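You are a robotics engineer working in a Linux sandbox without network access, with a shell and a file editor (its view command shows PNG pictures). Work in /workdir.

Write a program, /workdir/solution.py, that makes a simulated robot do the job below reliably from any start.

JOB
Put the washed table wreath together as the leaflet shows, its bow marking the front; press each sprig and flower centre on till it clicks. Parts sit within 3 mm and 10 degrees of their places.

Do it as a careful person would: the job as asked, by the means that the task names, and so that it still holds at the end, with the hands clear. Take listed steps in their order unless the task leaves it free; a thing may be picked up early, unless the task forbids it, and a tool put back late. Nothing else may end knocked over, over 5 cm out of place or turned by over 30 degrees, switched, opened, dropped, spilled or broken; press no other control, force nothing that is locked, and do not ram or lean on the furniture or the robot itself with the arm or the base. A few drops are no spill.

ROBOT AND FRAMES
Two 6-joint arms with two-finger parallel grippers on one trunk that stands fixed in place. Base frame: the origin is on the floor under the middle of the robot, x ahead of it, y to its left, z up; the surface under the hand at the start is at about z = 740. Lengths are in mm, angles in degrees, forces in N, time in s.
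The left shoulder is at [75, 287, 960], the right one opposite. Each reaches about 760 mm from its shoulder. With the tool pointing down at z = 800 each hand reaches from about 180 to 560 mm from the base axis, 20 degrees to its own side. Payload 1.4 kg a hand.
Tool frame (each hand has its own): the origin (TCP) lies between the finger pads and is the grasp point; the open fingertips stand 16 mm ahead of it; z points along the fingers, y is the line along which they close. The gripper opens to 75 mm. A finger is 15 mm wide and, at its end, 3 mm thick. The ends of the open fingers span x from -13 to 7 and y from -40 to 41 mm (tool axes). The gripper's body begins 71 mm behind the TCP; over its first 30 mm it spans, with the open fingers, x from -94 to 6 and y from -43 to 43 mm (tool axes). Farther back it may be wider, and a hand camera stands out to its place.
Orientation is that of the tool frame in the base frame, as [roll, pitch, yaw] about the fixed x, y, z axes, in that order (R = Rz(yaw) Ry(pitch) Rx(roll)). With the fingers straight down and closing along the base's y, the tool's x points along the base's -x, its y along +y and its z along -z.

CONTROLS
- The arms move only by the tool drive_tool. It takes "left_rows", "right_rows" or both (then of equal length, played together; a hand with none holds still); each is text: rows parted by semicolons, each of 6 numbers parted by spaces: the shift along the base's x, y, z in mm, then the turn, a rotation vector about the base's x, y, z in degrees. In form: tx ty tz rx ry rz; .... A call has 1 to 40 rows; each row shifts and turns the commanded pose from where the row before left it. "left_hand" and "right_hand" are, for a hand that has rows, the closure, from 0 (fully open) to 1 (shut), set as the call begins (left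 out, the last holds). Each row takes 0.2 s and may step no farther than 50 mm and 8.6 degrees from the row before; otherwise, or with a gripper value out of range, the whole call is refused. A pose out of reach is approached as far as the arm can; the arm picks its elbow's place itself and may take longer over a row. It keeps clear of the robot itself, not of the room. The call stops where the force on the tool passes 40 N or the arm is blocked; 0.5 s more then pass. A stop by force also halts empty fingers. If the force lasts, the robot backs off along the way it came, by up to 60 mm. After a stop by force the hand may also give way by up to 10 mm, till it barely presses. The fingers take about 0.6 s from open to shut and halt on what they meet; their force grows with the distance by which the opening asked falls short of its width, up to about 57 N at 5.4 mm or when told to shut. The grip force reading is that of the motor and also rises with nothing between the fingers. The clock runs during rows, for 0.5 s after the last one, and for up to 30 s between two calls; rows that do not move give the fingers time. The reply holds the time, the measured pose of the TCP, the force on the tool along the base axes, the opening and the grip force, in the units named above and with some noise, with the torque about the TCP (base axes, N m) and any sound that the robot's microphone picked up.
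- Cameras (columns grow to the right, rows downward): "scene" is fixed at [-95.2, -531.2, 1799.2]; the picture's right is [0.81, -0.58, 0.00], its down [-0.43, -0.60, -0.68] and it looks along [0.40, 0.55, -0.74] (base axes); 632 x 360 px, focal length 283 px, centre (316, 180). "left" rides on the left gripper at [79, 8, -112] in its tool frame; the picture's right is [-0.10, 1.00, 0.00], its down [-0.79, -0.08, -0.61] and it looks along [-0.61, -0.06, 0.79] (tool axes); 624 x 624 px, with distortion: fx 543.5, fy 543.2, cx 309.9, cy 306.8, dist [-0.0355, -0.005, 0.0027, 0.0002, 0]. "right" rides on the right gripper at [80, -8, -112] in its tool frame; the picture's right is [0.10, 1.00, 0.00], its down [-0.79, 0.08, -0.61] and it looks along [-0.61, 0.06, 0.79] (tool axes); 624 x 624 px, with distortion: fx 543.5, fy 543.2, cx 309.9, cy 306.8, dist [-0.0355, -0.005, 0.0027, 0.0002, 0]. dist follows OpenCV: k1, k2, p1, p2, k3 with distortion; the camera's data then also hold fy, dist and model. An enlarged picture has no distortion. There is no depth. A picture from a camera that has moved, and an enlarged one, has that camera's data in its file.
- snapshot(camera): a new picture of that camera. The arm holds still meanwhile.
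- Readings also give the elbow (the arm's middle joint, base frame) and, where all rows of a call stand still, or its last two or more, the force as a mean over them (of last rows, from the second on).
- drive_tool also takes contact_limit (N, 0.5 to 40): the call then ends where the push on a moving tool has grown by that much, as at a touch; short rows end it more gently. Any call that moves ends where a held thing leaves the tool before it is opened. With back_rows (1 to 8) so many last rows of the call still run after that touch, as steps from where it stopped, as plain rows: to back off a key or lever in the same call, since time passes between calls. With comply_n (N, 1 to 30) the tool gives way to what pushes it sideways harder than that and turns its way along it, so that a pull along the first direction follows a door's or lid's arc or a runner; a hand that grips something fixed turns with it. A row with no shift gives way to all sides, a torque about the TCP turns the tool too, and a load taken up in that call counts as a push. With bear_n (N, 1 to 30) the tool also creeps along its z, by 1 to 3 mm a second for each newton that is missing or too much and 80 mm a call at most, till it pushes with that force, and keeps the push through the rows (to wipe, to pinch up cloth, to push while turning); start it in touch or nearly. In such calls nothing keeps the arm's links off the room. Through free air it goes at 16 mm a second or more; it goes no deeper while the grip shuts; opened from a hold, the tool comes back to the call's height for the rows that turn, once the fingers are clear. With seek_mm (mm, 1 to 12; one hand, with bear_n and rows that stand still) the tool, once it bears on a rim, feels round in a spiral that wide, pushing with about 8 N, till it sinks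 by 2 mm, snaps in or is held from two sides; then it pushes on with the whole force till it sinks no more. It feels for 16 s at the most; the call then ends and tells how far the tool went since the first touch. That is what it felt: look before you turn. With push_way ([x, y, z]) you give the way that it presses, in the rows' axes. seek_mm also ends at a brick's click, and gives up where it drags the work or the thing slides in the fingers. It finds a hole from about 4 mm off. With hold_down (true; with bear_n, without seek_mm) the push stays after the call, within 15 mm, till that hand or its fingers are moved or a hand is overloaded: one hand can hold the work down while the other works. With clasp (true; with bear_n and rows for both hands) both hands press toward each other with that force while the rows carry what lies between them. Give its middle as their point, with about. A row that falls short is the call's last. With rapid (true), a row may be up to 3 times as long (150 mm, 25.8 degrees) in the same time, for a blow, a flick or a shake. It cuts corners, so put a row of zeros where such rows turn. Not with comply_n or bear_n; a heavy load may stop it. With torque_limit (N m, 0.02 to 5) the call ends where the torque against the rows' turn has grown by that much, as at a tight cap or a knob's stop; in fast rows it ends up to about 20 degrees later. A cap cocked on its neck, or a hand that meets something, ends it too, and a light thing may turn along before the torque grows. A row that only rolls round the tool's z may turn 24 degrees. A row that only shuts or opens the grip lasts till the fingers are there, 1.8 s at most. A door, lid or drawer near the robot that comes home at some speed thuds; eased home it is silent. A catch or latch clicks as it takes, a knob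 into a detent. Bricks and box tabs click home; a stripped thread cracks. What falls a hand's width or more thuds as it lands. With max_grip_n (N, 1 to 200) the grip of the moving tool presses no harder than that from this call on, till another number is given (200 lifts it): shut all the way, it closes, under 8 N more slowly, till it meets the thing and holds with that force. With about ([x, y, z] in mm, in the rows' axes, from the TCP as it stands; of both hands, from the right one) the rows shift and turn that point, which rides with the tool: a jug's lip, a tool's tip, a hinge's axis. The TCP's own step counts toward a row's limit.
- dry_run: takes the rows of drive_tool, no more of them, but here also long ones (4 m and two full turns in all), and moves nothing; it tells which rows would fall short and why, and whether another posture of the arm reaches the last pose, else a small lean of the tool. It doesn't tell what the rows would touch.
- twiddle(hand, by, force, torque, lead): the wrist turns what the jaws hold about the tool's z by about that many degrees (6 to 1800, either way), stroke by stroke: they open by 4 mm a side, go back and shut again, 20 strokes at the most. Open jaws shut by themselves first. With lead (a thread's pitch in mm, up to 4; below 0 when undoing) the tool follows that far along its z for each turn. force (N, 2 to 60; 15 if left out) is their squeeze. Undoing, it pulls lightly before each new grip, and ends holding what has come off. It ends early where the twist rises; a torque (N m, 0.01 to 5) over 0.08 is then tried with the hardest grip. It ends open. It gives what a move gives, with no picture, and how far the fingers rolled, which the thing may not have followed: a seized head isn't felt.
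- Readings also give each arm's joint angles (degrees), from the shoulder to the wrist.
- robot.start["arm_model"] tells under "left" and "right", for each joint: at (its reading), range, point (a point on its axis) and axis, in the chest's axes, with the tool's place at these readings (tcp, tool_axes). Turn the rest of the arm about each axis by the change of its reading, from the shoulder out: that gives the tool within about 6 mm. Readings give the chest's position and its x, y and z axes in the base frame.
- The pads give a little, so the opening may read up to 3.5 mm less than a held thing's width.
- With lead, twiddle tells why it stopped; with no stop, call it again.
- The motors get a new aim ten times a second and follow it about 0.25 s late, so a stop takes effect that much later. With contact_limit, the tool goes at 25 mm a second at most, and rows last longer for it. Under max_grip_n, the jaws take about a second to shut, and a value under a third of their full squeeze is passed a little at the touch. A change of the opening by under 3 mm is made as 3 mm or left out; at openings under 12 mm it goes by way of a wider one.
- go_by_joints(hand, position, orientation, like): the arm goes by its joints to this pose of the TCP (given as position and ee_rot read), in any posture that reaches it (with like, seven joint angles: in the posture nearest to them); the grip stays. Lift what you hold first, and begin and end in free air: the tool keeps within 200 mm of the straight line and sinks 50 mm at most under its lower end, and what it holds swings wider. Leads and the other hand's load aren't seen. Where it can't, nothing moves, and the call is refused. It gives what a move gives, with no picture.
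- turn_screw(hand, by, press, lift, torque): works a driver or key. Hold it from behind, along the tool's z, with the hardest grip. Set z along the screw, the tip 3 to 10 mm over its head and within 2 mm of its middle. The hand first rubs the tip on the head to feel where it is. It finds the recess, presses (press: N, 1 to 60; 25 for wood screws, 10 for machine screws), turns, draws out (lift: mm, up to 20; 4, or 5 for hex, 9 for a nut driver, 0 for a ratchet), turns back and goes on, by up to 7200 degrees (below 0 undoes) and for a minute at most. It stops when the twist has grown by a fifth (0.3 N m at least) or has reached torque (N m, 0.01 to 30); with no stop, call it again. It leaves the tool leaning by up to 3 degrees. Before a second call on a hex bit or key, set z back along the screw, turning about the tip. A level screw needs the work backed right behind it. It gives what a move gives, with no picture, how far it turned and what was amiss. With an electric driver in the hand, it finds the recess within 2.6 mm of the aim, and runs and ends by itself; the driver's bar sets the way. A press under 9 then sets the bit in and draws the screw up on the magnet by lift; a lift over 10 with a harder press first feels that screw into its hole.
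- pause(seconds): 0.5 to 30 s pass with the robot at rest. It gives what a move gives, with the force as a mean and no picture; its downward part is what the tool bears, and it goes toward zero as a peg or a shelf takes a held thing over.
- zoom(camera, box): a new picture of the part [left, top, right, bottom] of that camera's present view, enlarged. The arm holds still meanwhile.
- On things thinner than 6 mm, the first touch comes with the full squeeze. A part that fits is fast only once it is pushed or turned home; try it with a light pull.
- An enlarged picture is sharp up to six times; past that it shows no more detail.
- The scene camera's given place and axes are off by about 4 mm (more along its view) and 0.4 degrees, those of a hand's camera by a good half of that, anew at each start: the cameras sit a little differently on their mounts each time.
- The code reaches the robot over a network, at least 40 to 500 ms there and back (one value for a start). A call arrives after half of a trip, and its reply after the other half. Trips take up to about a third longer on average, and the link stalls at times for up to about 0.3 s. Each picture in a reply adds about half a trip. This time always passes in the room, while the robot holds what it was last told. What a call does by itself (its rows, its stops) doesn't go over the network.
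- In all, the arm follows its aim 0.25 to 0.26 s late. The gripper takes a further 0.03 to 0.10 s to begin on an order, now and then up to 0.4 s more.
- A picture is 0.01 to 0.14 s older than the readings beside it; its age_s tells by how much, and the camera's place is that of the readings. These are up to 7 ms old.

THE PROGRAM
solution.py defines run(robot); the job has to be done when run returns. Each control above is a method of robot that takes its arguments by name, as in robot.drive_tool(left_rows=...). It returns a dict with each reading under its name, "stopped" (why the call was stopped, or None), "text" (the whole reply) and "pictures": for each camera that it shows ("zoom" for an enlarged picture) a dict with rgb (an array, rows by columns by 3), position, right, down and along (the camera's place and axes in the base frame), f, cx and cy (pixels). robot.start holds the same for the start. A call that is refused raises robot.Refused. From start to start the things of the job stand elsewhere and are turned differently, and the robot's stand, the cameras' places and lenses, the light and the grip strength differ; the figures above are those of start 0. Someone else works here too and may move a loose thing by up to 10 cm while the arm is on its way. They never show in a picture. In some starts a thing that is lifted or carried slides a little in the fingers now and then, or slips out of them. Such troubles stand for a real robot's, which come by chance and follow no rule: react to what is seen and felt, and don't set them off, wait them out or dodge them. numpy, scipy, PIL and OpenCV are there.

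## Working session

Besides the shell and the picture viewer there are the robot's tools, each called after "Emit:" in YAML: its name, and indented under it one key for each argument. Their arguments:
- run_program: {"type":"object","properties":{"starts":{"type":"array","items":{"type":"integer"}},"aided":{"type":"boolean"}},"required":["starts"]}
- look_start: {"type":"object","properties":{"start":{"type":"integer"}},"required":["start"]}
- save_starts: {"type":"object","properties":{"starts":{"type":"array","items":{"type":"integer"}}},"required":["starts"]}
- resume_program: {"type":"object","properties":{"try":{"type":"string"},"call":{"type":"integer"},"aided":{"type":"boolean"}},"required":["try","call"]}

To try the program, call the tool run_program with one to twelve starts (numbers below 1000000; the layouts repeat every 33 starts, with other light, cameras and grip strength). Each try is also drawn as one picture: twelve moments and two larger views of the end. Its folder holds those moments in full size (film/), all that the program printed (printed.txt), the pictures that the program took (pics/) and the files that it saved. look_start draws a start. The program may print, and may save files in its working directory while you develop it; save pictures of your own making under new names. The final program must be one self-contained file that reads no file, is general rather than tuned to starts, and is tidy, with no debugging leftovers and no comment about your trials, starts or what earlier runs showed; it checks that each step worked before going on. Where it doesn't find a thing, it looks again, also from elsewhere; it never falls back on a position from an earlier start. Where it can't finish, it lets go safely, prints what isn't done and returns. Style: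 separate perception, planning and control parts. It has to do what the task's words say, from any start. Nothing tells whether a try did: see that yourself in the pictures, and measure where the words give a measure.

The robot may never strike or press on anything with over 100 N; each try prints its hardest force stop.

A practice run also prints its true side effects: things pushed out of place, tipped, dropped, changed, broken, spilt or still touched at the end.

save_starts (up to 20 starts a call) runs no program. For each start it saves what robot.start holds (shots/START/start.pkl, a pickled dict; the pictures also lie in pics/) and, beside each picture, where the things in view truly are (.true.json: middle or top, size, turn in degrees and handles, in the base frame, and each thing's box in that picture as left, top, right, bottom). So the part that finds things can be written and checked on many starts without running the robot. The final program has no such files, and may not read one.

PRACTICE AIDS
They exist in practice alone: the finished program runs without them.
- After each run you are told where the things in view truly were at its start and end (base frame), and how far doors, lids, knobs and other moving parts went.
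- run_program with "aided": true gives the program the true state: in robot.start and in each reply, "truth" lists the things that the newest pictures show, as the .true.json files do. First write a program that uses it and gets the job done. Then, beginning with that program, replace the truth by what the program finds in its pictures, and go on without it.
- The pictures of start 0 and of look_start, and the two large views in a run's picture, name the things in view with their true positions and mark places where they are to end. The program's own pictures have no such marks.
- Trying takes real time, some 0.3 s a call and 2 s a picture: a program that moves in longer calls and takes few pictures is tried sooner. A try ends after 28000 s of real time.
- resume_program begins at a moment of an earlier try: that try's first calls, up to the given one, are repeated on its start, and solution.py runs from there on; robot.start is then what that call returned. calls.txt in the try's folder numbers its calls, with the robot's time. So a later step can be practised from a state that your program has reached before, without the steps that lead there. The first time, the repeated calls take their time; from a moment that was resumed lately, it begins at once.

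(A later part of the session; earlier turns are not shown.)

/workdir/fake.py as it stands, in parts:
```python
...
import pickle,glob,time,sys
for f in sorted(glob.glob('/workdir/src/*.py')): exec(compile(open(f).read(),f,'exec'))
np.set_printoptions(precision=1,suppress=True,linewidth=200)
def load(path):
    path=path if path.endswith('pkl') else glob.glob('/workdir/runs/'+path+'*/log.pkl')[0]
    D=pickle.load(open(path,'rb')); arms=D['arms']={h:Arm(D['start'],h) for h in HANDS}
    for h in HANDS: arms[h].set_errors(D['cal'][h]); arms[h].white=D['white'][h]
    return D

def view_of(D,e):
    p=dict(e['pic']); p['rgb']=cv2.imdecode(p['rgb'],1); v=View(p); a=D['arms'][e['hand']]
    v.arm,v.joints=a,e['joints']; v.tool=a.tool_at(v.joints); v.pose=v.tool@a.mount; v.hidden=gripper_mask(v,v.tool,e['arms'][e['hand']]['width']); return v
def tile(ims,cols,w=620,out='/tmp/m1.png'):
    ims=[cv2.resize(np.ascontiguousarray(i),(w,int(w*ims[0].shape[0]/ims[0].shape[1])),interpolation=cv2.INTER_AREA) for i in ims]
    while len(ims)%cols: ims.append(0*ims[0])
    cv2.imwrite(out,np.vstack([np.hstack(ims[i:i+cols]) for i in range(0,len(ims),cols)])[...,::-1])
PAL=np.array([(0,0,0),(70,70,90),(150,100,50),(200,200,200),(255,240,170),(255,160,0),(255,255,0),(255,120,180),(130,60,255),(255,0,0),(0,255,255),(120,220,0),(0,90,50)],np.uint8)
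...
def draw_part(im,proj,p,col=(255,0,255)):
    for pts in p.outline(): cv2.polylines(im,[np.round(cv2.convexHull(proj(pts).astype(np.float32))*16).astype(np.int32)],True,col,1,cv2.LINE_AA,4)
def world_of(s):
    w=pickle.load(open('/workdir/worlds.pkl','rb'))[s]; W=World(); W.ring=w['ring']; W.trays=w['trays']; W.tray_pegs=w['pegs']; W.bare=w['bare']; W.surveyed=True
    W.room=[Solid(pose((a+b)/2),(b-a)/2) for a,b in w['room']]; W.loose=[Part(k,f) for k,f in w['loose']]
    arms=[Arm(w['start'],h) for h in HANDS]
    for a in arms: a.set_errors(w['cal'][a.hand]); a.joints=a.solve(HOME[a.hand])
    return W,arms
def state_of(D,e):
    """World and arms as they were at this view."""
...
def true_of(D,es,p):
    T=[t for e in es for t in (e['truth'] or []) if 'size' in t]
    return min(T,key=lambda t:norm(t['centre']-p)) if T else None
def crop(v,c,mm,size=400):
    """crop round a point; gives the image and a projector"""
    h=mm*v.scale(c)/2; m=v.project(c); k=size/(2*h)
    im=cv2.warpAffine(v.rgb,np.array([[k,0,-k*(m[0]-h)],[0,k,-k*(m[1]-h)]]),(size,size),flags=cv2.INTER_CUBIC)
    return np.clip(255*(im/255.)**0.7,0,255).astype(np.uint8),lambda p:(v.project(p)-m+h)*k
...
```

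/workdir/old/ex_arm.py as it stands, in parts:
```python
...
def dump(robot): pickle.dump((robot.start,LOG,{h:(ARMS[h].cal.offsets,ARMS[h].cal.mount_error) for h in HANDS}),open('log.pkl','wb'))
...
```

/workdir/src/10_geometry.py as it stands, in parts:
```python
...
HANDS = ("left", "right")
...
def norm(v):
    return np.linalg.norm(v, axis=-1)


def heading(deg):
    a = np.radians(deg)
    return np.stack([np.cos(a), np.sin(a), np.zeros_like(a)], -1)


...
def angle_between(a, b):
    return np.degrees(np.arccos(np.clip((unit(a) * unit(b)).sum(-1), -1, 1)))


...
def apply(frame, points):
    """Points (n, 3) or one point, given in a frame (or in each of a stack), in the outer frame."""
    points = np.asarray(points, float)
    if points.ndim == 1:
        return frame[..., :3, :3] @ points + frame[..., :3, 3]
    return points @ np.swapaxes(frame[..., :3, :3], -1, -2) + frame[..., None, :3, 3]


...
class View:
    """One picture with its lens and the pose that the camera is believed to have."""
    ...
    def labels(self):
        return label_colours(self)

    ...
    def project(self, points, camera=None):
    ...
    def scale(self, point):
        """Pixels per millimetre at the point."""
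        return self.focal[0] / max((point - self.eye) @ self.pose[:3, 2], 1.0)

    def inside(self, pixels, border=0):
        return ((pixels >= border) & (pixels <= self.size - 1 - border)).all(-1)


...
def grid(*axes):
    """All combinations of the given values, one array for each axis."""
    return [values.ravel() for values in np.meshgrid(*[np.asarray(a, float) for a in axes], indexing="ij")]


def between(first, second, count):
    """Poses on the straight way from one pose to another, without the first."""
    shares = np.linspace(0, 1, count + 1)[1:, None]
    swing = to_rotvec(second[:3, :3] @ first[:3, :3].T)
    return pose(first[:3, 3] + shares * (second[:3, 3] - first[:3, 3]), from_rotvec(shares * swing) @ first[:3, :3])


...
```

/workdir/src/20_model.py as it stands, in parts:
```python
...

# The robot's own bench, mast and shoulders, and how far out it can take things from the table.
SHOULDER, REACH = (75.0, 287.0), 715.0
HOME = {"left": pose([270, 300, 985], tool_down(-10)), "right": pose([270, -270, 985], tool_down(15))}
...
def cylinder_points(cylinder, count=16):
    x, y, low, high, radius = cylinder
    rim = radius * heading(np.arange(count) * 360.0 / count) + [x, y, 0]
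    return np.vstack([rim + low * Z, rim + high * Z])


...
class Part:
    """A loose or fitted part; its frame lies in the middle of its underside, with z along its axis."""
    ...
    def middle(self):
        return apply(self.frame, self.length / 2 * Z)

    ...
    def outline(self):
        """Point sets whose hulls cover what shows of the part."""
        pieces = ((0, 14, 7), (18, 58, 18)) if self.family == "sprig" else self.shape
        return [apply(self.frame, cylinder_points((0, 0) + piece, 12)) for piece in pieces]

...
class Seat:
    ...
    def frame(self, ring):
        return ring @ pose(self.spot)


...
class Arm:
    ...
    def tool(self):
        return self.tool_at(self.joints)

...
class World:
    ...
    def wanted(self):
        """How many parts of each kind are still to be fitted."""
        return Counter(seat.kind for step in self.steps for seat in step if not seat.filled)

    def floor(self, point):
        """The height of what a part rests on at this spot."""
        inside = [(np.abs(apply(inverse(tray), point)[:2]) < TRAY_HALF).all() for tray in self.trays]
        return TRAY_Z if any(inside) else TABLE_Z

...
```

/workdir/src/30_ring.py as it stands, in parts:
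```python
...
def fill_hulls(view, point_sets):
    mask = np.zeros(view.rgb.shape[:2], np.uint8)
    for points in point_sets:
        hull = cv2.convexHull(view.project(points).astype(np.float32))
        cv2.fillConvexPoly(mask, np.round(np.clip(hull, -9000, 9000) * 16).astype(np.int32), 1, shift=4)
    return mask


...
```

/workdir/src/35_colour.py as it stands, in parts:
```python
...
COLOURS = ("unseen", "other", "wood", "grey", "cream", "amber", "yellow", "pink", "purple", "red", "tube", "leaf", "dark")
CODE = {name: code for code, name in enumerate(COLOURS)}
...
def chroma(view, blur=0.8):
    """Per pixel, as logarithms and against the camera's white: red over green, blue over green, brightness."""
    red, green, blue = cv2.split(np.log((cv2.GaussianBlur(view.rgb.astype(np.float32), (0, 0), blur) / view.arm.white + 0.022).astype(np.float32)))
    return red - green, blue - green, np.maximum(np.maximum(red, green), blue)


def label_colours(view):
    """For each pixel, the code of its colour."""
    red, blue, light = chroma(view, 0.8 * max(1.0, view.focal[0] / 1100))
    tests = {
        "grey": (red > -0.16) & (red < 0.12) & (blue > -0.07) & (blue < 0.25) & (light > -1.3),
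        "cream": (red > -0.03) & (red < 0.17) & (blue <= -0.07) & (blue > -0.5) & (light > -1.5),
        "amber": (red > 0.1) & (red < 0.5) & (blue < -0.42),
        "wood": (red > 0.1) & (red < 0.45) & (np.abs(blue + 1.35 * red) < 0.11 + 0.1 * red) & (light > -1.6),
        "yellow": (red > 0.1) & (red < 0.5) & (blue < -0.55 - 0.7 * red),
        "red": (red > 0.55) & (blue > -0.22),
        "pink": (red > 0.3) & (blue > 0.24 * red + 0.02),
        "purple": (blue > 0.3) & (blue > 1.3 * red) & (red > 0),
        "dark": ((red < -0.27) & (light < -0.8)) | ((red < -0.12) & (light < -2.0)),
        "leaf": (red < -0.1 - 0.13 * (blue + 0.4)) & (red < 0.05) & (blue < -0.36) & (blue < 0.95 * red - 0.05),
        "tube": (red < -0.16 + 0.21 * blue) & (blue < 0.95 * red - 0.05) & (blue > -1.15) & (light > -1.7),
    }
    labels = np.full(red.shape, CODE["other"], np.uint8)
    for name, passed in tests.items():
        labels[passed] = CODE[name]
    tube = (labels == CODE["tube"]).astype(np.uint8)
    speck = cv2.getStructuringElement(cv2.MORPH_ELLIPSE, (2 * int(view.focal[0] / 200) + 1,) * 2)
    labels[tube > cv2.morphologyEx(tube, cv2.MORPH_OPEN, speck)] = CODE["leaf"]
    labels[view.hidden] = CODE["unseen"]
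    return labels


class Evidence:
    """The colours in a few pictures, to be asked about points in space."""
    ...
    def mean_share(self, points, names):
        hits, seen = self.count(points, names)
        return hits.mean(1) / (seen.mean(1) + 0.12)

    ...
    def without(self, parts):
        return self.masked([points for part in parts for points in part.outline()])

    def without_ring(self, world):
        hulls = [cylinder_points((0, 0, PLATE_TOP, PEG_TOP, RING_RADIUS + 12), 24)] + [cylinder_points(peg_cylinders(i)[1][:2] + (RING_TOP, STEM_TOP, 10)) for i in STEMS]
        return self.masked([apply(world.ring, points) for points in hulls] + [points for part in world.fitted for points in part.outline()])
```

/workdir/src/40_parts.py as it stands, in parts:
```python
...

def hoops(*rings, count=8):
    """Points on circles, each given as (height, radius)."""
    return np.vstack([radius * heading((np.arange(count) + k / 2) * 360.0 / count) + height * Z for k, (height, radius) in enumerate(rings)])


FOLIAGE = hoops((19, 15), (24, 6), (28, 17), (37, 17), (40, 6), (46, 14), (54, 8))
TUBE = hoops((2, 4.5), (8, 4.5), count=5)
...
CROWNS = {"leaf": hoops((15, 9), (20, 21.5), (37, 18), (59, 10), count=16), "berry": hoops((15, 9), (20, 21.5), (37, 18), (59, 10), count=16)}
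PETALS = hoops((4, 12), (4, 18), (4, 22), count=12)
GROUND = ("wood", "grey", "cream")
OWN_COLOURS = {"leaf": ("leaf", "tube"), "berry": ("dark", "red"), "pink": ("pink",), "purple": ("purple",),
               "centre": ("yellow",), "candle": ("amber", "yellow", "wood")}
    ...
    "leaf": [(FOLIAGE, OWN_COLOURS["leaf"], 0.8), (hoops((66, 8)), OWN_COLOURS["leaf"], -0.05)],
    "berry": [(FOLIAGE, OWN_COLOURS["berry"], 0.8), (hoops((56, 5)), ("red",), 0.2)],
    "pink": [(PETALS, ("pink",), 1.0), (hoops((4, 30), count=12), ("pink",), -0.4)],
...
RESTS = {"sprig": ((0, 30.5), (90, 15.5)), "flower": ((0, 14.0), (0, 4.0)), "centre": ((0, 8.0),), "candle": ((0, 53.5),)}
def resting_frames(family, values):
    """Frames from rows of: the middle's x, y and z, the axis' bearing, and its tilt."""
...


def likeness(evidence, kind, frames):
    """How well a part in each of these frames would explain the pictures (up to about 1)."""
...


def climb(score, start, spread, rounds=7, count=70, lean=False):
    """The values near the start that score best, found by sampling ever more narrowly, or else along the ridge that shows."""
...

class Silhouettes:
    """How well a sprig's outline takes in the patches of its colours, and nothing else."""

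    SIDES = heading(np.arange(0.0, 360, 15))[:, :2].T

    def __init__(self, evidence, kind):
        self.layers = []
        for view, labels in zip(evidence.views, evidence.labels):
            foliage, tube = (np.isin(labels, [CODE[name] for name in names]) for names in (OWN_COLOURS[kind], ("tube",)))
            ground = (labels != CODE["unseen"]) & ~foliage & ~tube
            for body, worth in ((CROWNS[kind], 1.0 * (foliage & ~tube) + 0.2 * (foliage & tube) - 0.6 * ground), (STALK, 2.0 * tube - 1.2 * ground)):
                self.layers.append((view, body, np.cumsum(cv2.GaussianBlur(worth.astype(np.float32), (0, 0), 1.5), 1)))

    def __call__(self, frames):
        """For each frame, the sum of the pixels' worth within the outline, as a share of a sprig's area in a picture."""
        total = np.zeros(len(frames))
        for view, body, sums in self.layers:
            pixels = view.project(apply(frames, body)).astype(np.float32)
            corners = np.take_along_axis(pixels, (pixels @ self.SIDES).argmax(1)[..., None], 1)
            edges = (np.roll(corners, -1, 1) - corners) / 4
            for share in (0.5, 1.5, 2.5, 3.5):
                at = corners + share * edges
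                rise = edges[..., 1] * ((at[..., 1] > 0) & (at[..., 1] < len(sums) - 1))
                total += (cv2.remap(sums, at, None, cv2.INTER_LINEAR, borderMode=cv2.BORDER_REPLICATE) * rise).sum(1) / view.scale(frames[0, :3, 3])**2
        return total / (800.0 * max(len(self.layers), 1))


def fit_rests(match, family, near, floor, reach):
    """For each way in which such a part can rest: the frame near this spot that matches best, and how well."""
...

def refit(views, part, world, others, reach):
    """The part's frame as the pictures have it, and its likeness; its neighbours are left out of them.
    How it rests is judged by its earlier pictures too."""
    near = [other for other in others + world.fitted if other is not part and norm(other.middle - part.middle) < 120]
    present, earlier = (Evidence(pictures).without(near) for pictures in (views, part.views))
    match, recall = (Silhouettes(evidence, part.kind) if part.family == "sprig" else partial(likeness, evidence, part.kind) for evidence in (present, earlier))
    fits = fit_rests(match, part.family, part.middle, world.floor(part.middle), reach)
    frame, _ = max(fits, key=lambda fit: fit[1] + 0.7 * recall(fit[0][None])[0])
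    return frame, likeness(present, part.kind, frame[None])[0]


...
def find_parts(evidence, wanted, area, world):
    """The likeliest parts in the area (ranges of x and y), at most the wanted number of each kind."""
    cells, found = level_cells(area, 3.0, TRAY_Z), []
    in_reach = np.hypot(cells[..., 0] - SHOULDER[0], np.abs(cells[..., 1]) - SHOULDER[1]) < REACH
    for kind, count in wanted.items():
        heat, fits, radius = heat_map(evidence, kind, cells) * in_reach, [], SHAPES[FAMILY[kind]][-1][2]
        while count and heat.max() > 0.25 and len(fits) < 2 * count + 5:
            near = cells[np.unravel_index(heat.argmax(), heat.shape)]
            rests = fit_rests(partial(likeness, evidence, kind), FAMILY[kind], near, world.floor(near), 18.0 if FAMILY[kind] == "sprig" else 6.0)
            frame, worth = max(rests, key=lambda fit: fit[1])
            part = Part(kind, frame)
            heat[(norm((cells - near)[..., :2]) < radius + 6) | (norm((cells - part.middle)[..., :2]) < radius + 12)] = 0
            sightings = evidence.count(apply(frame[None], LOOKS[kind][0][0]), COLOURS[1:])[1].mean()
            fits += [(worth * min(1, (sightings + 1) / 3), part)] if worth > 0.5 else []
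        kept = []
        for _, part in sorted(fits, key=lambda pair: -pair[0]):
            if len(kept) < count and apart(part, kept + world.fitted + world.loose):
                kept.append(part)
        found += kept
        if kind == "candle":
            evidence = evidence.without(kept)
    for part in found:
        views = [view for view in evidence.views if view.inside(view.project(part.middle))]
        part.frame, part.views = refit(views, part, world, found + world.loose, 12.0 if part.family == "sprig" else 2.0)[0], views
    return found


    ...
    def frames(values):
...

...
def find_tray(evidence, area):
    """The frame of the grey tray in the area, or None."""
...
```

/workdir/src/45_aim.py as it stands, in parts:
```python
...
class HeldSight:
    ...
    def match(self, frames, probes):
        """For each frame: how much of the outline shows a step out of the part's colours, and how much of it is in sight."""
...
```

```bash
cd /workdir && cat > /tmp/mkcases.py <<'E'
import sys;sys.path.insert(0,'/workdir')
from fake import *
cases=[]
for f in sorted(glob.glob('/workdir/runs/01[89]*/log.pkl')):
    D=load(f); V=[e for e in D['views'] if e['who']=='close_look']; s=int(f.split('start')[1][:2])
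    if not V or not V[0]['truth']: continue
    R=[x for e in D['views'] for x in e['truth'] or [] if x['name']=='wreath ring'][0]; off=np.r_[[e for e in D['views'] if e['who'] in('look_over','survey')][0]['ring'][:2,3]-R['centre'][:2],0]
    for a,b in zip(V,V[1:]):
        if b['n']-a['n'] not in (2,3) or a['hand']!=b['hand'] or a.get('used'): continue
        b['used']=1; W,_=state_of(D,a); vs=[view_of(D,e) for e in (a,b)]; W.trays=world_of(s)[0].trays
        p=min(W.loose,key=lambda p:norm(p.middle-vs[-1].tool[:3,3]+62*Z))
        if p.family!='sprig': continue
        t=true_of(D,[a,b],p.middle)
        if norm(t['centre']-p.middle)>35: t=true_of(D,[e for e in D['views'] if e['n']<a['n']],p.middle)
        if norm(t['centre']-p.middle)>35: print('skip',f[-19:-8],a['n']); continue
        for v in vs:
            v.labels; v.rgb=cv2.imencode('.jpg',v.rgb)[1]; v.arm=None; v.hidden=None; v.labels=cv2.imencode('.png',v.labels)[1]
        cases.append(dict(name=f[-19:-16]+':'+str(s)+':'+str(a['n']),views=[v.__dict__ for v in vs],part=(p.kind,p.frame),near=[(o.kind,o.frame) for o in W.loose if o is not p and norm(o.middle-p.middle)<120],floor=W.floor(p.middle),true=t['centre']+off,ly=t['tilt']>45))
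pickle.dump(cases,open('/tmp/cases.pkl','wb')); print(len(cases))
E
python3 /tmp/mkcases.py
cat > /tmp/cl.py <<'E'
import sys;sys.path.insert(0,'/workdir')
from fake import *
def cases():
    for c in pickle.load(open('/tmp/cases.pkl','rb')):
        vs=[]
        for d in c['views']:
            v=View.__new__(View); v.__dict__.update(d); v.rgb=cv2.imdecode(v.rgb,1); v.labels=cv2.imdecode(v.labels,0); vs.append(v)
        c['vs']=vs; c['p']=Part(*c['part']); c['ev']=Evidence(vs).without([Part(*o) for o in c['near']]); yield c
def judge(make,reach,show=True):
    rows=[]; ims=[]
    for c in cases():
        p=c['p']; fits=fit_rests(make(c['ev'],p.kind),'sprig',p.middle,c['floor'],reach); k=int(c['ly']); q=Part(p.kind,fits[k][0]); d=q.middle-c['true']; m=fits[k][1]-fits[1-k][1]
        rows.append((p.kind=='leaf',k,m,*d,likeness(c['ev'],p.kind,q.frame[None])[0])); c['q']=q
        if show and (m<0.03 or norm(d[:2])>7 or rows[-1][-1]<0.5):
            print(c['name'],p.kind,'ly' if k else 'up',[round(x[1],2) for x in fits],d,round(rows[-1][-1],2))
            if len(ims)<16:
              for v in c['vs']:
                im,pr=crop(v,q.middle,150,310); draw_part(im,pr,q); draw_part(im,pr,Part(p.kind,fits[1-k][0]),(0,200,255)); cv2.putText(im,c['name'],(4,14),0,0.5,(255,0,0)); ims.append(im)
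    R=np.array(rows,float)
    with np.printoptions(precision=2):
      for leaf in (0,1):
        for k in (0,1):
            r=R[(R[:,0]==leaf)&(R[:,1]==k)]; print('leaf' if leaf else 'berry','ly' if k else 'up',len(r),'margin',np.percentile(r[:,2],[0,10,50]),'d',np.median(r[:,3:6],0),r[:,3:6].std(0),'like',np.percentile(r[:,6],[0,50]))
    if ims: tile(ims,4,310)
E
cat > /tmp/t7.py <<'E'
exec(open('/tmp/cl.py').read())
judge(lambda ev,k:partial(likeness,ev,k),6.,False)
FL=np.array([(0,12.5,2),(0,-12.5,2),(0,12.5,7),(0,-12.5,7),(0,5,-5),(0,-5,-5)],float)
def stalk(ev,k,fr): return np.where(fr[:,2,2]>0.7,0.2,ev.mean_share(apply(fr,TUBE),('tube',))-ev.mean_share(apply(fr,FL),OWN_COLOURS[k]+('tube',)))
def mk(ev,k):
    S=Silhouettes(ev,k); return lambda fr:S(fr)+0.4*stalk(ev,k,fr)
judge(mk,12.)
E
python3 /tmp/t7.py
```

```text
skip 018_start33 300
skip 018_start33 304
skip 018_start33 308
skip 018_start33 452
skip 018_start33 711
skip 018_start37 446
skip 018_start38 304
skip 018_start38 349
skip 018_start38 353
skip 019_start33 341
skip 019_start33 345
skip 019_start33 349
skip 019_start33 353
skip 019_start33 357
148
berry up 16 margin [0.12 0.16 0.18] d [0.27 1.9  1.51] [1.72 1.23 1.19] like [0.87 0.93]
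berry ly 62 margin [-0.05  0.17  0.26] d [0.02 0.66 0.6 ] [2.65 2.39 0.82] like [0.51 0.83]
leaf up 23 margin [-0.1  -0.09 -0.  ] d [4.19 0.04 0.76] [2.08 2.75 0.54] like [0.79 0.8 ]
leaf ly 47 margin [-0.25  0.11  0.25] d [ 0.67  0.54 -0.09] [6.09 4.56 0.98] like [0.   0.89]
018:34:153 berry ly [-0.16, -0.02] [1.  2.7 1.3] 0.47
018:34:266 leaf ly [0.79, 0.51] [-2.   2.8  0.6] 0.65
018:35:226 berry ly [0.19, 0.12] [3.6 0.1 0.6] 0.37
018:35:235 berry ly [0.18, 0.12] [ 3.6 -1.3  0.1] 0.36
018:35:384 leaf ly [0.52, 1.1] [  4.  -11.2   0.9] 0.86
018:36:181 berry ly [0.29, 0.5] [7.8 3.3 0.2] 0.69
019:35:237 berry ly [0.17, 0.16] [ 2.4  0.5 -0.3] 0.41
019:35:332 leaf ly [-0.78, -0.64] [ 18.3 -24.2  -3.1] 0.0
019:36:236 berry ly [0.37, 0.51] [9.4 4.5 1.1] 0.67
019:36:246 berry ly [0.35, 0.19] [ 0.3  0.9 -0.3] 0.46
019:36:392 leaf ly [0.69, 1.01] [6.9 4.5 1. ] 0.89
019:42:144 berry ly [0.45, 0.47] [-0.8 -6.4 -1.7] 0.67
019:42:328 leaf ly [0.71, 0.72] [-4.2 -0.7  1. ] 0.69
019:42:344 leaf ly [0.66, 0.42] [-4.7  6.2  0.9] 0.58
019:43:257 berry ly [0.1, 0.01] [-5.9 -7.   0.3] 0.28
berry up 16 margin [0.13 0.18 0.31] d [-1.42  1.55  2.86] [2.59 1.72 1.14] like [0.76 0.91]
berry ly 62 margin [-0.17  0.14  0.27] d [0.5  0.73 0.91] [2.54 1.79 1.14] like [0.28 0.79]
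leaf up 23 margin [0.1  0.27 0.37] d [-0.92 -0.47  5.21] [1.89 1.6  1.53] like [0.77 0.79]
leaf ly 47 margin [-0.27  0.14  0.29] d [0.61 1.   0.77] [3.5  4.37 1.16] like [0.   0.87]
```

View /tmp/m1.png

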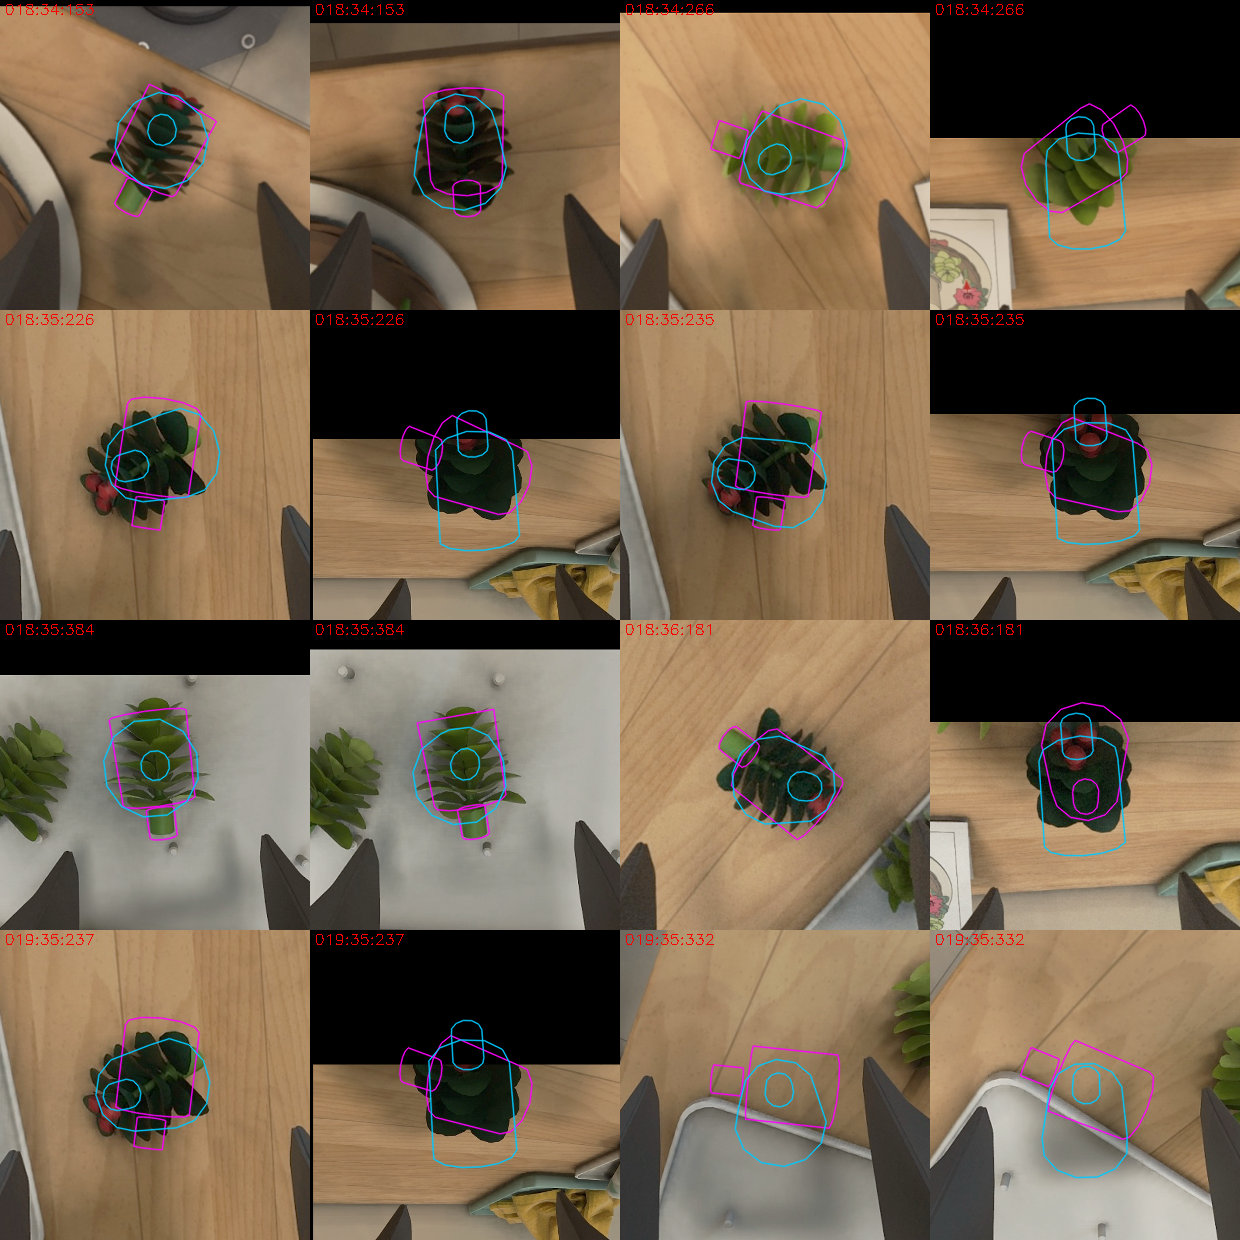

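```bash
cd /workdir && cat > /tmp/t8.py <<'E'
import sys;sys.path.insert(0,'/workdir')
from fake import *
ims=[]
for run,n in (('018_start34',153),('018_start35',226),('019_start43',257),('018_start34',266)):
    D=load(run); e=[e for e in D['views'] if e['n']==n][0]; v=view_of(D,e); W,_=state_of(D,e); p=min(W.loose,key=lambda p:norm(v.project(p.middle)-[312,190]))
    im,pr=crop(v,p.middle,120,310); ims.append(im); ch=np.dstack(chroma(v)); m=(fill_hulls(v,p.outline())>0)&(v.labels==CODE['other'])
    print(run,v.arm.white,m.sum(),np.percentile(ch[m],[10,50,90],axis=0).round(2).T.tolist(), np.percentile(v.rgb[m],[10,50,90],axis=0).tolist())
    v.rgb=PAL[v.labels]; ims.append(crop(v,p.middle,120,310)[0])
tile(ims,4,310)
E
python3 /tmp/t8.py
```

```text
018_start34 [195. 175. 146.] 2428 [[-0.08, 0.05, 0.29], [-0.49, -0.37, -0.21], [-2.56, -1.92, -1.5]] [[10.0, 9.0, 3.0], [22.0, 19.0, 10.0], [39.0, 30.0, 18.0]]
018_start35 [154.5 147.5 129. ] 1058 [[-0.08, -0.0, 0.32], [-0.53, -0.42, -0.23], [-2.48, -1.9, -1.51]] [[8.0, 7.0, 2.0], [18.0, 17.0, 8.0], [31.0, 25.0, 15.0]]
019_start43 [177.5 177.5 161.5] 1630 [[-0.08, -0.0, 0.3], [-0.53, -0.39, -0.26], [-2.57, -2.07, -1.59]] [[8.0, 8.0, 3.0], [17.0, 17.0, 9.0], [31.0, 27.0, 17.0]]
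018_start34 [195. 175. 146.] 1433 [[-0.03, 0.03, 0.09], [-0.83, -0.66, -0.52], [-1.28, -1.02, -0.72]] [[49.0, 42.0, 14.0], [66.0, 57.0, 23.0], [90.0, 77.0, 35.0]]
```

View /tmp/m1.png

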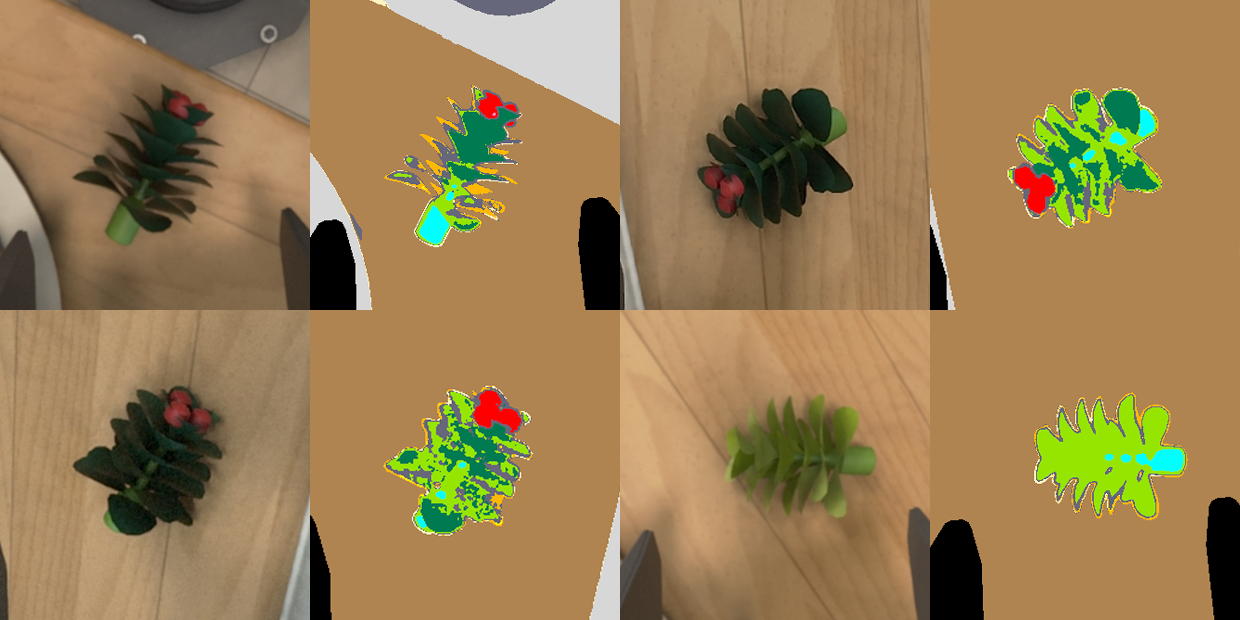

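```bash
cd /workdir && cat > /tmp/t9.py <<'E'
import sys;sys.path.insert(0,'/workdir')
from fake import *
S={'berry':[],'leaf':[]}
for f in sorted(glob.glob('/workdir/runs/019*/log.pkl')):
    D=load(f)
    for e in [e for e in D['views'] if e['who']=='close_look'][:34:2]:
        v=view_of(D,e); W,_=state_of(D,e); ch=np.dstack(chroma(v))
        for p in W.loose:
            if p.family=='sprig' and v.inside(v.project(p.middle),30) and min(norm(o.middle-p.middle) for o in W.loose if o is not p)>60:
                m=(fill_hulls(v,p.outline()[1:])>0)&np.isin(v.labels,[CODE[n] for n in('leaf','other','dark','amber')]); S[p.kind].append(np.c_[ch[m],v.labels[m],np.full(m.sum(),p.middle[2]<757.5)][::7])
S={k:np.vstack(x) for k,x in S.items()}
np.set_printoptions(precision=0,linewidth=200)
for k,x in S.items():
    x=x[x[:,4]==1]; x=x[x[:,3]!=CODE['dark']]; print(k,len(x),(S[k][S[k][:,4]==1][:,3]==CODE['dark']).mean())
    print((np.histogram2d(x[:,2],x[:,1],[[-4,-2.6,-2.3,-2.0,-1.7,-1.4,-1.1,0],[-2,-1.1,-.9,-.8,-.7,-.6,-.5,-.4,-.3,0]])[0]/len(x)*1000))
E
python3 /tmp/t9.py
```

```text
berry 4913 0.6081512202903174
[[  0.   0.   1.   1.   5.  14.  30.  20.  13.]
 [  0.   3.   2.   4.   9.  31.  82.  37.   8.]
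 [  1.   6.   4.   5.  10.  42. 138.  76.  18.]
 [  1.   3.   3.   5.   7.  19.  76. 107.  49.]
 [  0.   1.   1.   3.   4.   7.  20.  43.  44.]
 [  0.   0.   0.   1.   1.   2.   3.   4.  18.]
 [  0.   0.   0.   0.   0.   0.   0.   2.  17.]]
leaf 8961 0.00022313957380341404
[[  0.   1.   1.   0.   0.   0.   0.   0.   0.]
 [  6.   5.   1.   1.   0.   0.   0.   0.   0.]
 [ 27.  11.   1.   1.   0.   0.   0.   0.   0.]
 [ 45.  19.   2.   1.   0.   1.   0.   0.   0.]
 [ 55.  22.   6.   3.   3.   2.   1.   0.   0.]
 [159.  43.  18.  12.   9.   7.   2.   0.   0.]
 [189. 118. 120.  42.  30.  20.   7.   1.   0.]]
```

```bash
cd /workdir && python3 - <<'E'
p='src/35_colour.py'; s=open(p).read()
s=s.replace('''        "tube": (red''','''        "tube": (red''')
s=s.replace('''    tests = {
        "grey"''','''    shaded = (light < -1.6) & (blue > -0.8) & (blue < -0.25) & (red < 0.1)
    tests = {
        "grey"''')
s=s.replace('''((red < -0.12) & (light < -2.0)),''','''((red < -0.12) & (light < -2.0)) | shaded,''')
s=s.replace('''(blue < -0.36) & (blue < 0.95 * red - 0.05),''','''(blue < -0.36) & (blue < 0.95 * red - 0.05) & ~shaded,''')
open(p,'w').write(s)
p='src/40_parts.py'; s=open(p).read()
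old=s[s.index('class Silhouettes:'):s.index('def refit(')]
new='''class SprigMatch:
    """How well a sprig in given frames fits the pictures: its crown's outline has to take in the patch
    of its colours and no ground, and its tube and its berries have to show where they belong."""

    SIDES = heading(np.arange(0.0, 360, 15))[:, :2].T

    def __init__(self, evidence, kind):
        worths = np.array([1.0 if name in OWN_COLOURS[kind] else -0.5 * (name in GROUND) for name in COLOURS], np.float32)
        worths[CODE["tube"]] = 0.2
        self.evidence, self.kind = evidence, kind
        self.sums = [np.cumsum(cv2.GaussianBlur(worths[labels], (0, 0), 1.5), 1) for labels in evidence.labels]

    def covered(self, view, sums, frames):
        """The worth of all that lies within the crown's outline, in square millimetres."""
        pixels = view.project(apply(frames, CROWN)).astype(np.float32)
        corners = np.take_along_axis(pixels, (pixels @ self.SIDES).argmax(1)[..., None], 1)
        steps = np.repeat((np.roll(corners, -1, 1) - corners) / 4, 4, 1)
        at = corners[:, :1] + np.cumsum(steps, 1) - steps / 2
        rises = steps[..., 1] * ((at[..., 1] > 0) & (at[..., 1] < len(sums) - 1))
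        return (cv2.remap(sums, at, None, cv2.INTER_LINEAR, borderMode=cv2.BORDER_REPLICATE) * rises).sum(1) / view.scale(frames[0, :3, 3])**2

    def __call__(self, frames):
        def share(points, names):
            return self.evidence.mean_share(apply(frames, points), names)
        crown = sum(self.covered(view, sums, frames) for view, sums in zip(self.evidence.views, self.sums)) / (1600.0 * max(len(self.sums), 1))
        tube = np.where(frames[:, 2, 2] > 0.7, 0.15, share(TUBE, ("tube",)) - share(BESIDE_TUBE, OWN_COLOURS[self.kind]))
        return crown + 0.35 * tube + 0.3 * (self.kind == "berry") * share(BERRIES, ("red",))


def fit_rests(match, family, near, floor, reach):
    """For each way in which such a part can rest: the frame near this spot that matches best, and how well."""
    found, steps = [], np.linspace(-reach, reach, 5)
    for tilt, height in RESTS[family]:
        def score(values):
            strain = ((values[:, 2] - floor - height) / 2.5)**2 + ((values[:, 4] - tilt) / 5)**2
            return match(resting_frames(family, values)) - 0.01 * strain
        starts = []
        for yaws in np.arange(0, 360, 20).reshape(6, 3) if tilt else [[0]]:
            trials = np.stack(grid(near[0] + steps, near[1] + steps, [floor + height], yaws, [tilt]), 1)
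            worths = score(trials)
            starts.append((worths.max(), trials[worths.argmax()]))
        fits = [climb(score, start, (4, 4, 2, 10 * bool(tilt), 3 * bool(tilt))) for _, start in sorted(starts, key=lambda pair: -pair[0])[:3]]
        values, worth = max(fits, key=lambda fit: fit[1])
        found.append((resting_frames(family, values), worth))
    return found


'''
s=s.replace(old,new).replace('Silhouettes(evidence','SprigMatch(evidence')
import re
s=re.sub(r'STALK = .*\nCROWNS = .*\n','',s)
s=s.replace('''PETALS = hoops''','''BESIDE_TUBE = np.array([(0, side * aside, height) for side in (-1, 1) for aside, height in ((5, -5), (12.5, 2), (12.5, 7))])
BERRIES = hoops((56, 5))
PETALS = hoops''',1).replace('(hoops((56, 5)), ("red",), 0.2)','(BERRIES, ("red",), 0.2)')
open(p,'w').write(s)
p='src/10_geometry.py'; s=open(p).read()
open(p,'w').write(s)
p='src/40_parts.py'; s=open(p).read()
h=s[s.index('def hoops('):s.index('FOLIAGE =')]; s=s.replace(h,''); open(p,'w').write(s)
p='src/10_geometry.py'; s=open(p).read(); s=s.replace('def between(',h+'def between('); open(p,'w').write(s)
p='src/20_model.py'; s=open(p).read()
s=s.replace('''
# The robot's own bench''','''CROWN = hoops((15, 9), (20, 23), (37, 19), (60, 10), count=16)

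# The robot's own bench''')
s=s.replace('''        pieces = ((0, 14, 7), (18, 58, 18)) if self.family == "sprig" else self.shape
        return [apply(self.frame, cylinder_points((0, 0) + piece, 12)) for piece in pieces]''','''        pieces = [cylinder_points((0, 0) + piece, 12) for piece in self.shape]
        return [apply(self.frame, points) for points in ([pieces[0], CROWN] if self.family == "sprig" else pieces)]''')
open(p,'w').write(s)
E
python3 /tmp/mkcases.py | tail -1; cat > /tmp/t7.py <<'E'
exec(open('/tmp/cl.py').read())
judge(SprigMatch,12.)
E
python3 /tmp/t7.py
```

```text
148
018:35:384 leaf ly [0.6, 0.96] [  3.9 -11.    1.5] 0.81
018:36:181 berry ly [0.82, 1.23] [7.8 2.5 0. ] 0.94
018:37:452 leaf ly [0.69, 0.85] [10.6  2.7  2.2] 0.58
018:37:459 leaf ly [0.73, 0.84] [ 8.5  4.5 -0.7] 0.64
018:39:106 berry ly [0.51, 0.73] [-0.2 12.8  1.3] 0.57
019:33:244 berry ly [0.98, 1.01] [  2.8 -10.1   1.6] 0.67
019:35:332 leaf ly [-0.61, -0.43] [ 13.6 -20.6  -1.8] 0.0
019:36:236 berry ly [0.84, 1.13] [7.4 3.1 0. ] 0.92
019:36:481 leaf ly [0.67, 0.77] [-0.4 16.6  1.3] 0.51
019:40:204 berry ly [0.58, 0.76] [ 5.1 12.2 -0.5] 0.57
019:41:340 leaf ly [0.87, 0.97] [ 9.2  4.5 -2.1] 0.7
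019:42:328 leaf ly [0.73, 0.68] [-3.7  0.2  1.9] 0.65
019:42:394 leaf ly [0.56, 0.75] [ 7.   3.4 -0.5] 0.59
berry up 16 margin [0.39 0.41 0.44] d [-0.19  0.83  3.39] [2.1  1.13 1.16] like [0.84 0.95]
berry ly 62 margin [0.03 0.18 0.38] d [-0.11  0.77  0.72] [2.42 2.8  0.92] like [0.57 0.86]
leaf up 23 margin [0.1  0.12 0.19] d [-0.11 -0.02  3.84] [2.11 1.29 1.06] like [0.78 0.79]
leaf ly 47 margin [-0.05  0.09  0.2 ] d [1.12 0.58 1.03] [3.42 4.59 1.28] like [0.  0.8]
```

View /tmp/m1.png

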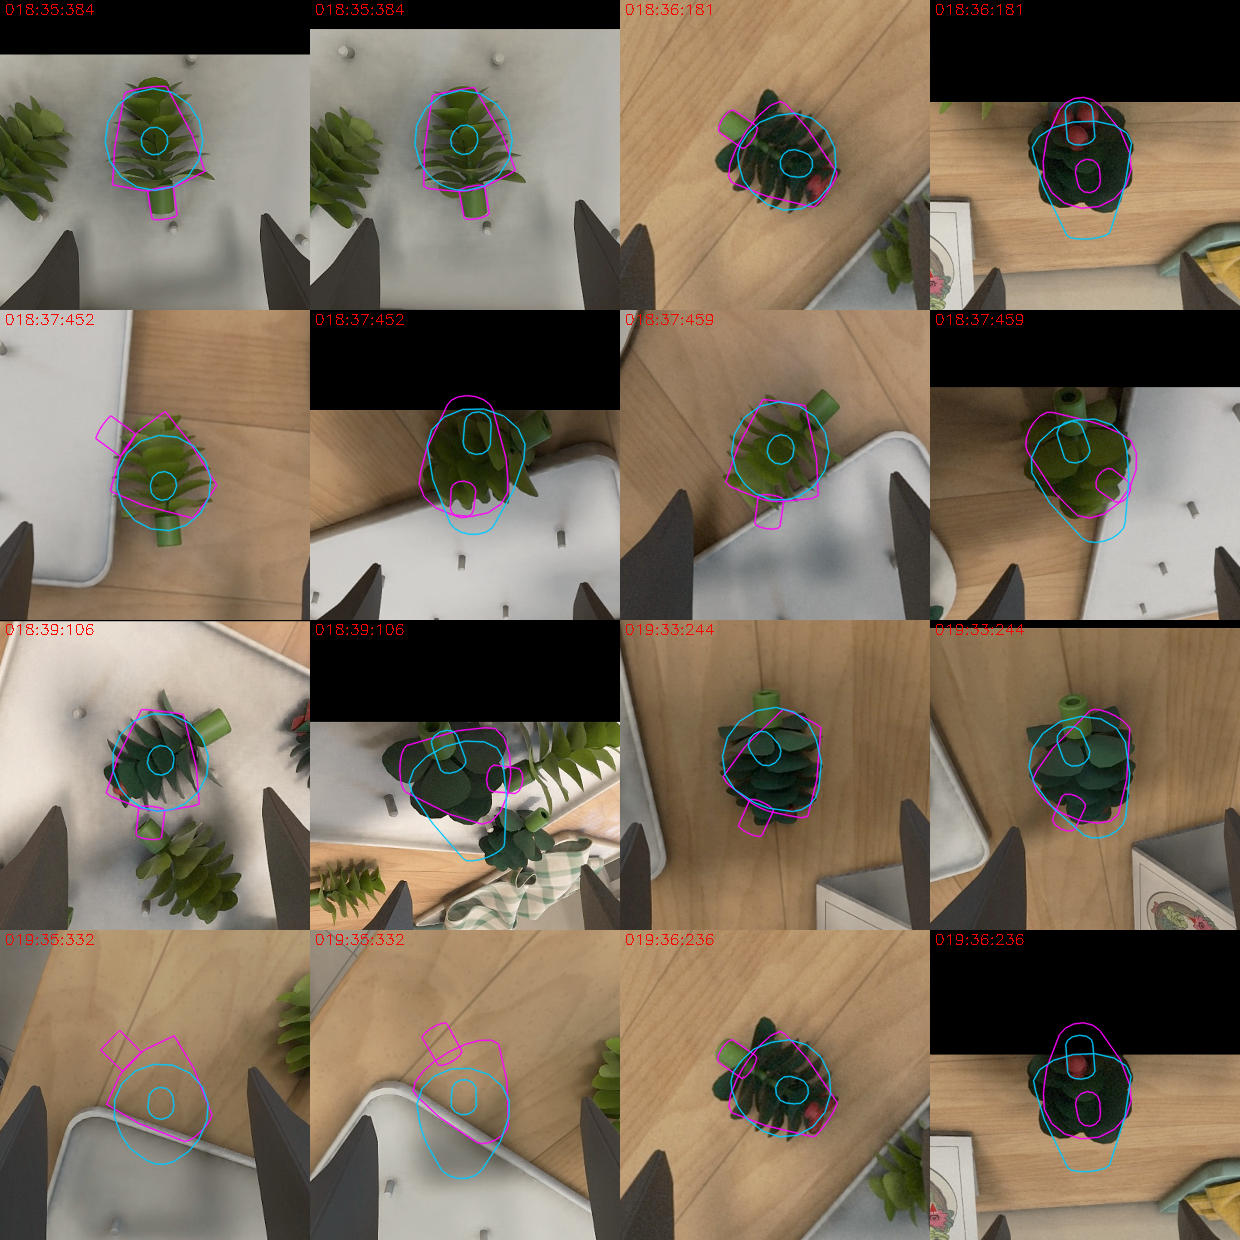

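```bash
cd /workdir && cat > /tmp/t7.py <<'E'
exec(open('/tmp/cl.py').read())
C=[c for c in cases() if c['name']!='019:35:332']
def test(name,make,reach,verb=False):
    R=[]
    for c in C:
        p=c['p']; fits=fit_rests(make(c['ev'],p.kind),'sprig',p.middle,c['floor'],reach); k=int(c['ly']); q=Part(p.kind,fits[k][0])
        c.setdefault('ref',q.axis); R.append((p.kind=='leaf',k,fits[k][1]-fits[1-k][1],norm((q.middle-c['true'])[:2]),angle_between(q.axis,c['ref']),angle_between(q.axis,p.axis)))
        if verb and (R[-1][2]<0.04 or R[-1][4]>25): print('   ',c['name'],np.round(R[-1],2).tolist())
    R=np.array(R,float); print(name)
    with np.printoptions(precision=2):
      for leaf in (0,1):
        for k in (0,1):
            r=R[(R[:,0]==leaf)&(R[:,1]==k)]; print('  ','leaf' if leaf else 'berry','ly' if k else 'up',len(r),'margin',np.percentile(r[:,2],[0,10,50]),'d',np.percentile(r[:,3],[50,90,100]),'flips vs old',(r[:,4]>30).sum(),'vs prior',(r[:,5]>30).sum())
test('old',lambda ev,k:partial(likeness,ev,k),6.)
def mk(w,fl,up):
    def make(ev,k):
        S=SprigMatch(ev,k)
        def f(fr):
            crown=sum(S.covered(v,s,fr) for v,s in zip(ev.views,S.sums))/1600/len(S.sums)
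            return likeness(ev,k,fr)+w*crown+np.where(fr[:,2,2]>0.7,up,-fl*ev.mean_share(apply(fr,BESIDE_TUBE),OWN_COLOURS[k]))
        return f
    return make
test('a',mk(0.5,0.0,0.0),9.)
test('b',mk(0.5,0.2,0.03),9.,True)
E
python3 /tmp/t7.py
```

```text
old
   berry up 16 margin [0.13 0.14 0.18] d [2.91 4.23 4.49] flips vs old 0 vs prior 0
   berry ly 62 margin [0.14 0.2  0.28] d [2.17 5.91 8.92] flips vs old 0 vs prior 1
   leaf up 23 margin [-0.1  -0.09 -0.  ] d [ 5.34  5.93 11.12] flips vs old 0 vs prior 3
   leaf ly 46 margin [-0.03  0.15  0.26] d [ 2.5   7.17 12.89] flips vs old 0 vs prior 11
a
   berry up 16 margin [0.26 0.26 0.27] d [3.   4.45 4.72] flips vs old 0 vs prior 0
   berry ly 62 margin [0.11 0.25 0.33] d [ 2.45  5.07 10.35] flips vs old 0 vs prior 1
   leaf up 23 margin [-0.08 -0.05  0.06] d [1.85 3.52 7.27] flips vs old 0 vs prior 3
   leaf ly 46 margin [-0.1   0.19  0.27] d [ 2.29  5.51 12.53] flips vs old 1 vs prior 10
    019:42:328 [1.0, 1.0, -0.13, 8.63, 9.57, 91.34]
    019:42:336 [1.0, 1.0, -0.07, 6.01, 123.37, 19.66]
b
   berry up 16 margin [0.3  0.32 0.36] d [3.   4.45 4.72] flips vs old 0 vs prior 0
   berry ly 62 margin [0.08 0.18 0.23] d [ 2.32  4.96 11.04] flips vs old 0 vs prior 1
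   leaf up 23 margin [0.04 0.07 0.15] d [1.85 3.52 7.27] flips vs old 0 vs prior 3
   leaf ly 46 margin [-0.13  0.12  0.22] d [ 2.13  5.46 12.53] flips vs old 1 vs prior 10
```

```bash
cd /workdir && python3 - <<'E'
p='src/40_parts.py'; s=open(p).read()
s=s.replace('''    """How well a sprig in given frames fits the pictures: its crown's outline has to take in the patch
    of its colours and no ground, and its tube and its berries have to show where they belong."""''','''    """The likeness of a sprig in given frames, made keener: its crown's outline has to take in the
    whole patch of its colours and no ground, and the tube of one that lies has to stick out."""''')
old=s[s.index('        def share(points, names):\n            return self.evidence'):s.index('def fit_rests(')]
s=s.replace(old,'''        evidence, kind = self.evidence, self.kind
        crown = sum(self.covered(view, sums, frames) for view, sums in zip(evidence.views, self.sums)) / max(len(self.sums), 1)
        tube = np.where(frames[:, 2, 2] > 0.7, 0.03, -0.2 * evidence.mean_share(apply(frames, BESIDE_TUBE), OWN_COLOURS[kind]))
        return likeness(evidence, kind, frames) + crown / 3200 + tube


''')
s=s.replace('BERRIES = hoops((56, 5))\n','').replace('(BERRIES, ("red",), 0.2)','(hoops((56, 5)), ("red",), 0.2)')
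s=s.replace('''    for part in found:
        views = [view for view in evidence.views if view.inside(view.project(part.middle))]
        part.frame, part.views = refit(views, part, world, found + world.loose, 12.0 if part.family == "sprig" else 2.0)[0], views
''','''    for part in found + [part for part in found if part.family == "sprig"]:
        views = [view for view in evidence.views if view.inside(view.project(part.middle))]
        part.frame, part.views = refit(views, part, world, found + world.loose, 16.0 if part.family == "sprig" else 2.0)[0], views
''')
open(p,'w').write(s)
E
cat > /tmp/sv.py <<'E'
import sys;sys.path.insert(0,'/workdir')
from fake import *
for f in sorted(sum([glob.glob(f'/workdir/runs/{r}*/log.pkl') for r in sys.argv[1:]],[])):
    D=load(f); s=int(f.split('start')[1].split('/')[0]); E=[]
    for e in D['views']:
        if e['who']=='close_look': break
        if e['who']=='survey': E.append(e)
    if not E: E=[e for e in D['views'] if e['who']=='look_over' and e['n']<100]
    W,_=state_of(D,E[0]); vs=[view_of(D,e) for e in E]; x,y=W.ring[:2,3]; t0=time.time()
    W.trays=[find_tray(Evidence([v for v in vs if v.arm.hand==h]),((x-200,x+400),sd)) for h,sd in zip(HANDS,((y+130,y+580),(y-580,y-130)))]
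    P=find_parts(Evidence(vs).without_ring(W),W.wanted(),((x-200,x+400),(y-580,y+580)),W)
    T={(t['name'],tuple(np.round(np.array(t['centre'])/6))):t for e in E for t in e['truth'] or [] if 'size' in t}.values(); R=[t for t in T if t['name']=='wreath ring']
    off=np.r_[W.ring[:2,3]-R[0]['centre'][:2],0] if R else 0; out=[]; ds=[]
    for p in P:
        t=min(T,key=lambda t:norm(p.middle-t['centre']-off)); d=p.middle-t['centre']-off; ds.append(norm(d))
        if norm(d)>8 or (p.family=='sprig' and p.upright!=(t['tilt']<45)): out.append(f"{p.kind}{p.middle} d{d} up{p.upright} {t['tilt']};")
    print(f[-19:-8],len(P),round(time.time()-t0),'med',np.median(ds).round(1),*out)
E
python3 /tmp/sv.py 019 018_start34 018_start38 018_start39
```

```text
018_start34 17 11 med 1.8 leaf[669.9 298.8 768.8] d[-10.5   2.7  12.8] upTrue 90;
018_start38 17 11 med 2.1 leaf[459.1 427.6 775.4] d[ 66.1 -19.8  15.4] upTrue 90; centre[ 453.  -281.9  750.5] d[-63.   10.7  -7.5] upTrue 0;
018_start39 17 10 med 4.2 leaf[588.6 376.6 768.4] d[-10.9   7.3  12.4] upTrue 90;
019_start33 17 10 med 1.8 leaf[409.4 377.2 775.6] d[-11.5  67.2  16.6] upTrue 90;
019_start35 17 10 med 1.7
019_start36 17 10 med 3.6
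019_start37 17 11 med 1.1
019_start40 17 10 med 1.0
019_start41 17 10 med 1.5
019_start42 17 9 med 1.9 leaf[564.9 257.5 773.1] d[-6.6  4.1 13.1] upTrue 90;
019_start43 17 11 med 2.1
```

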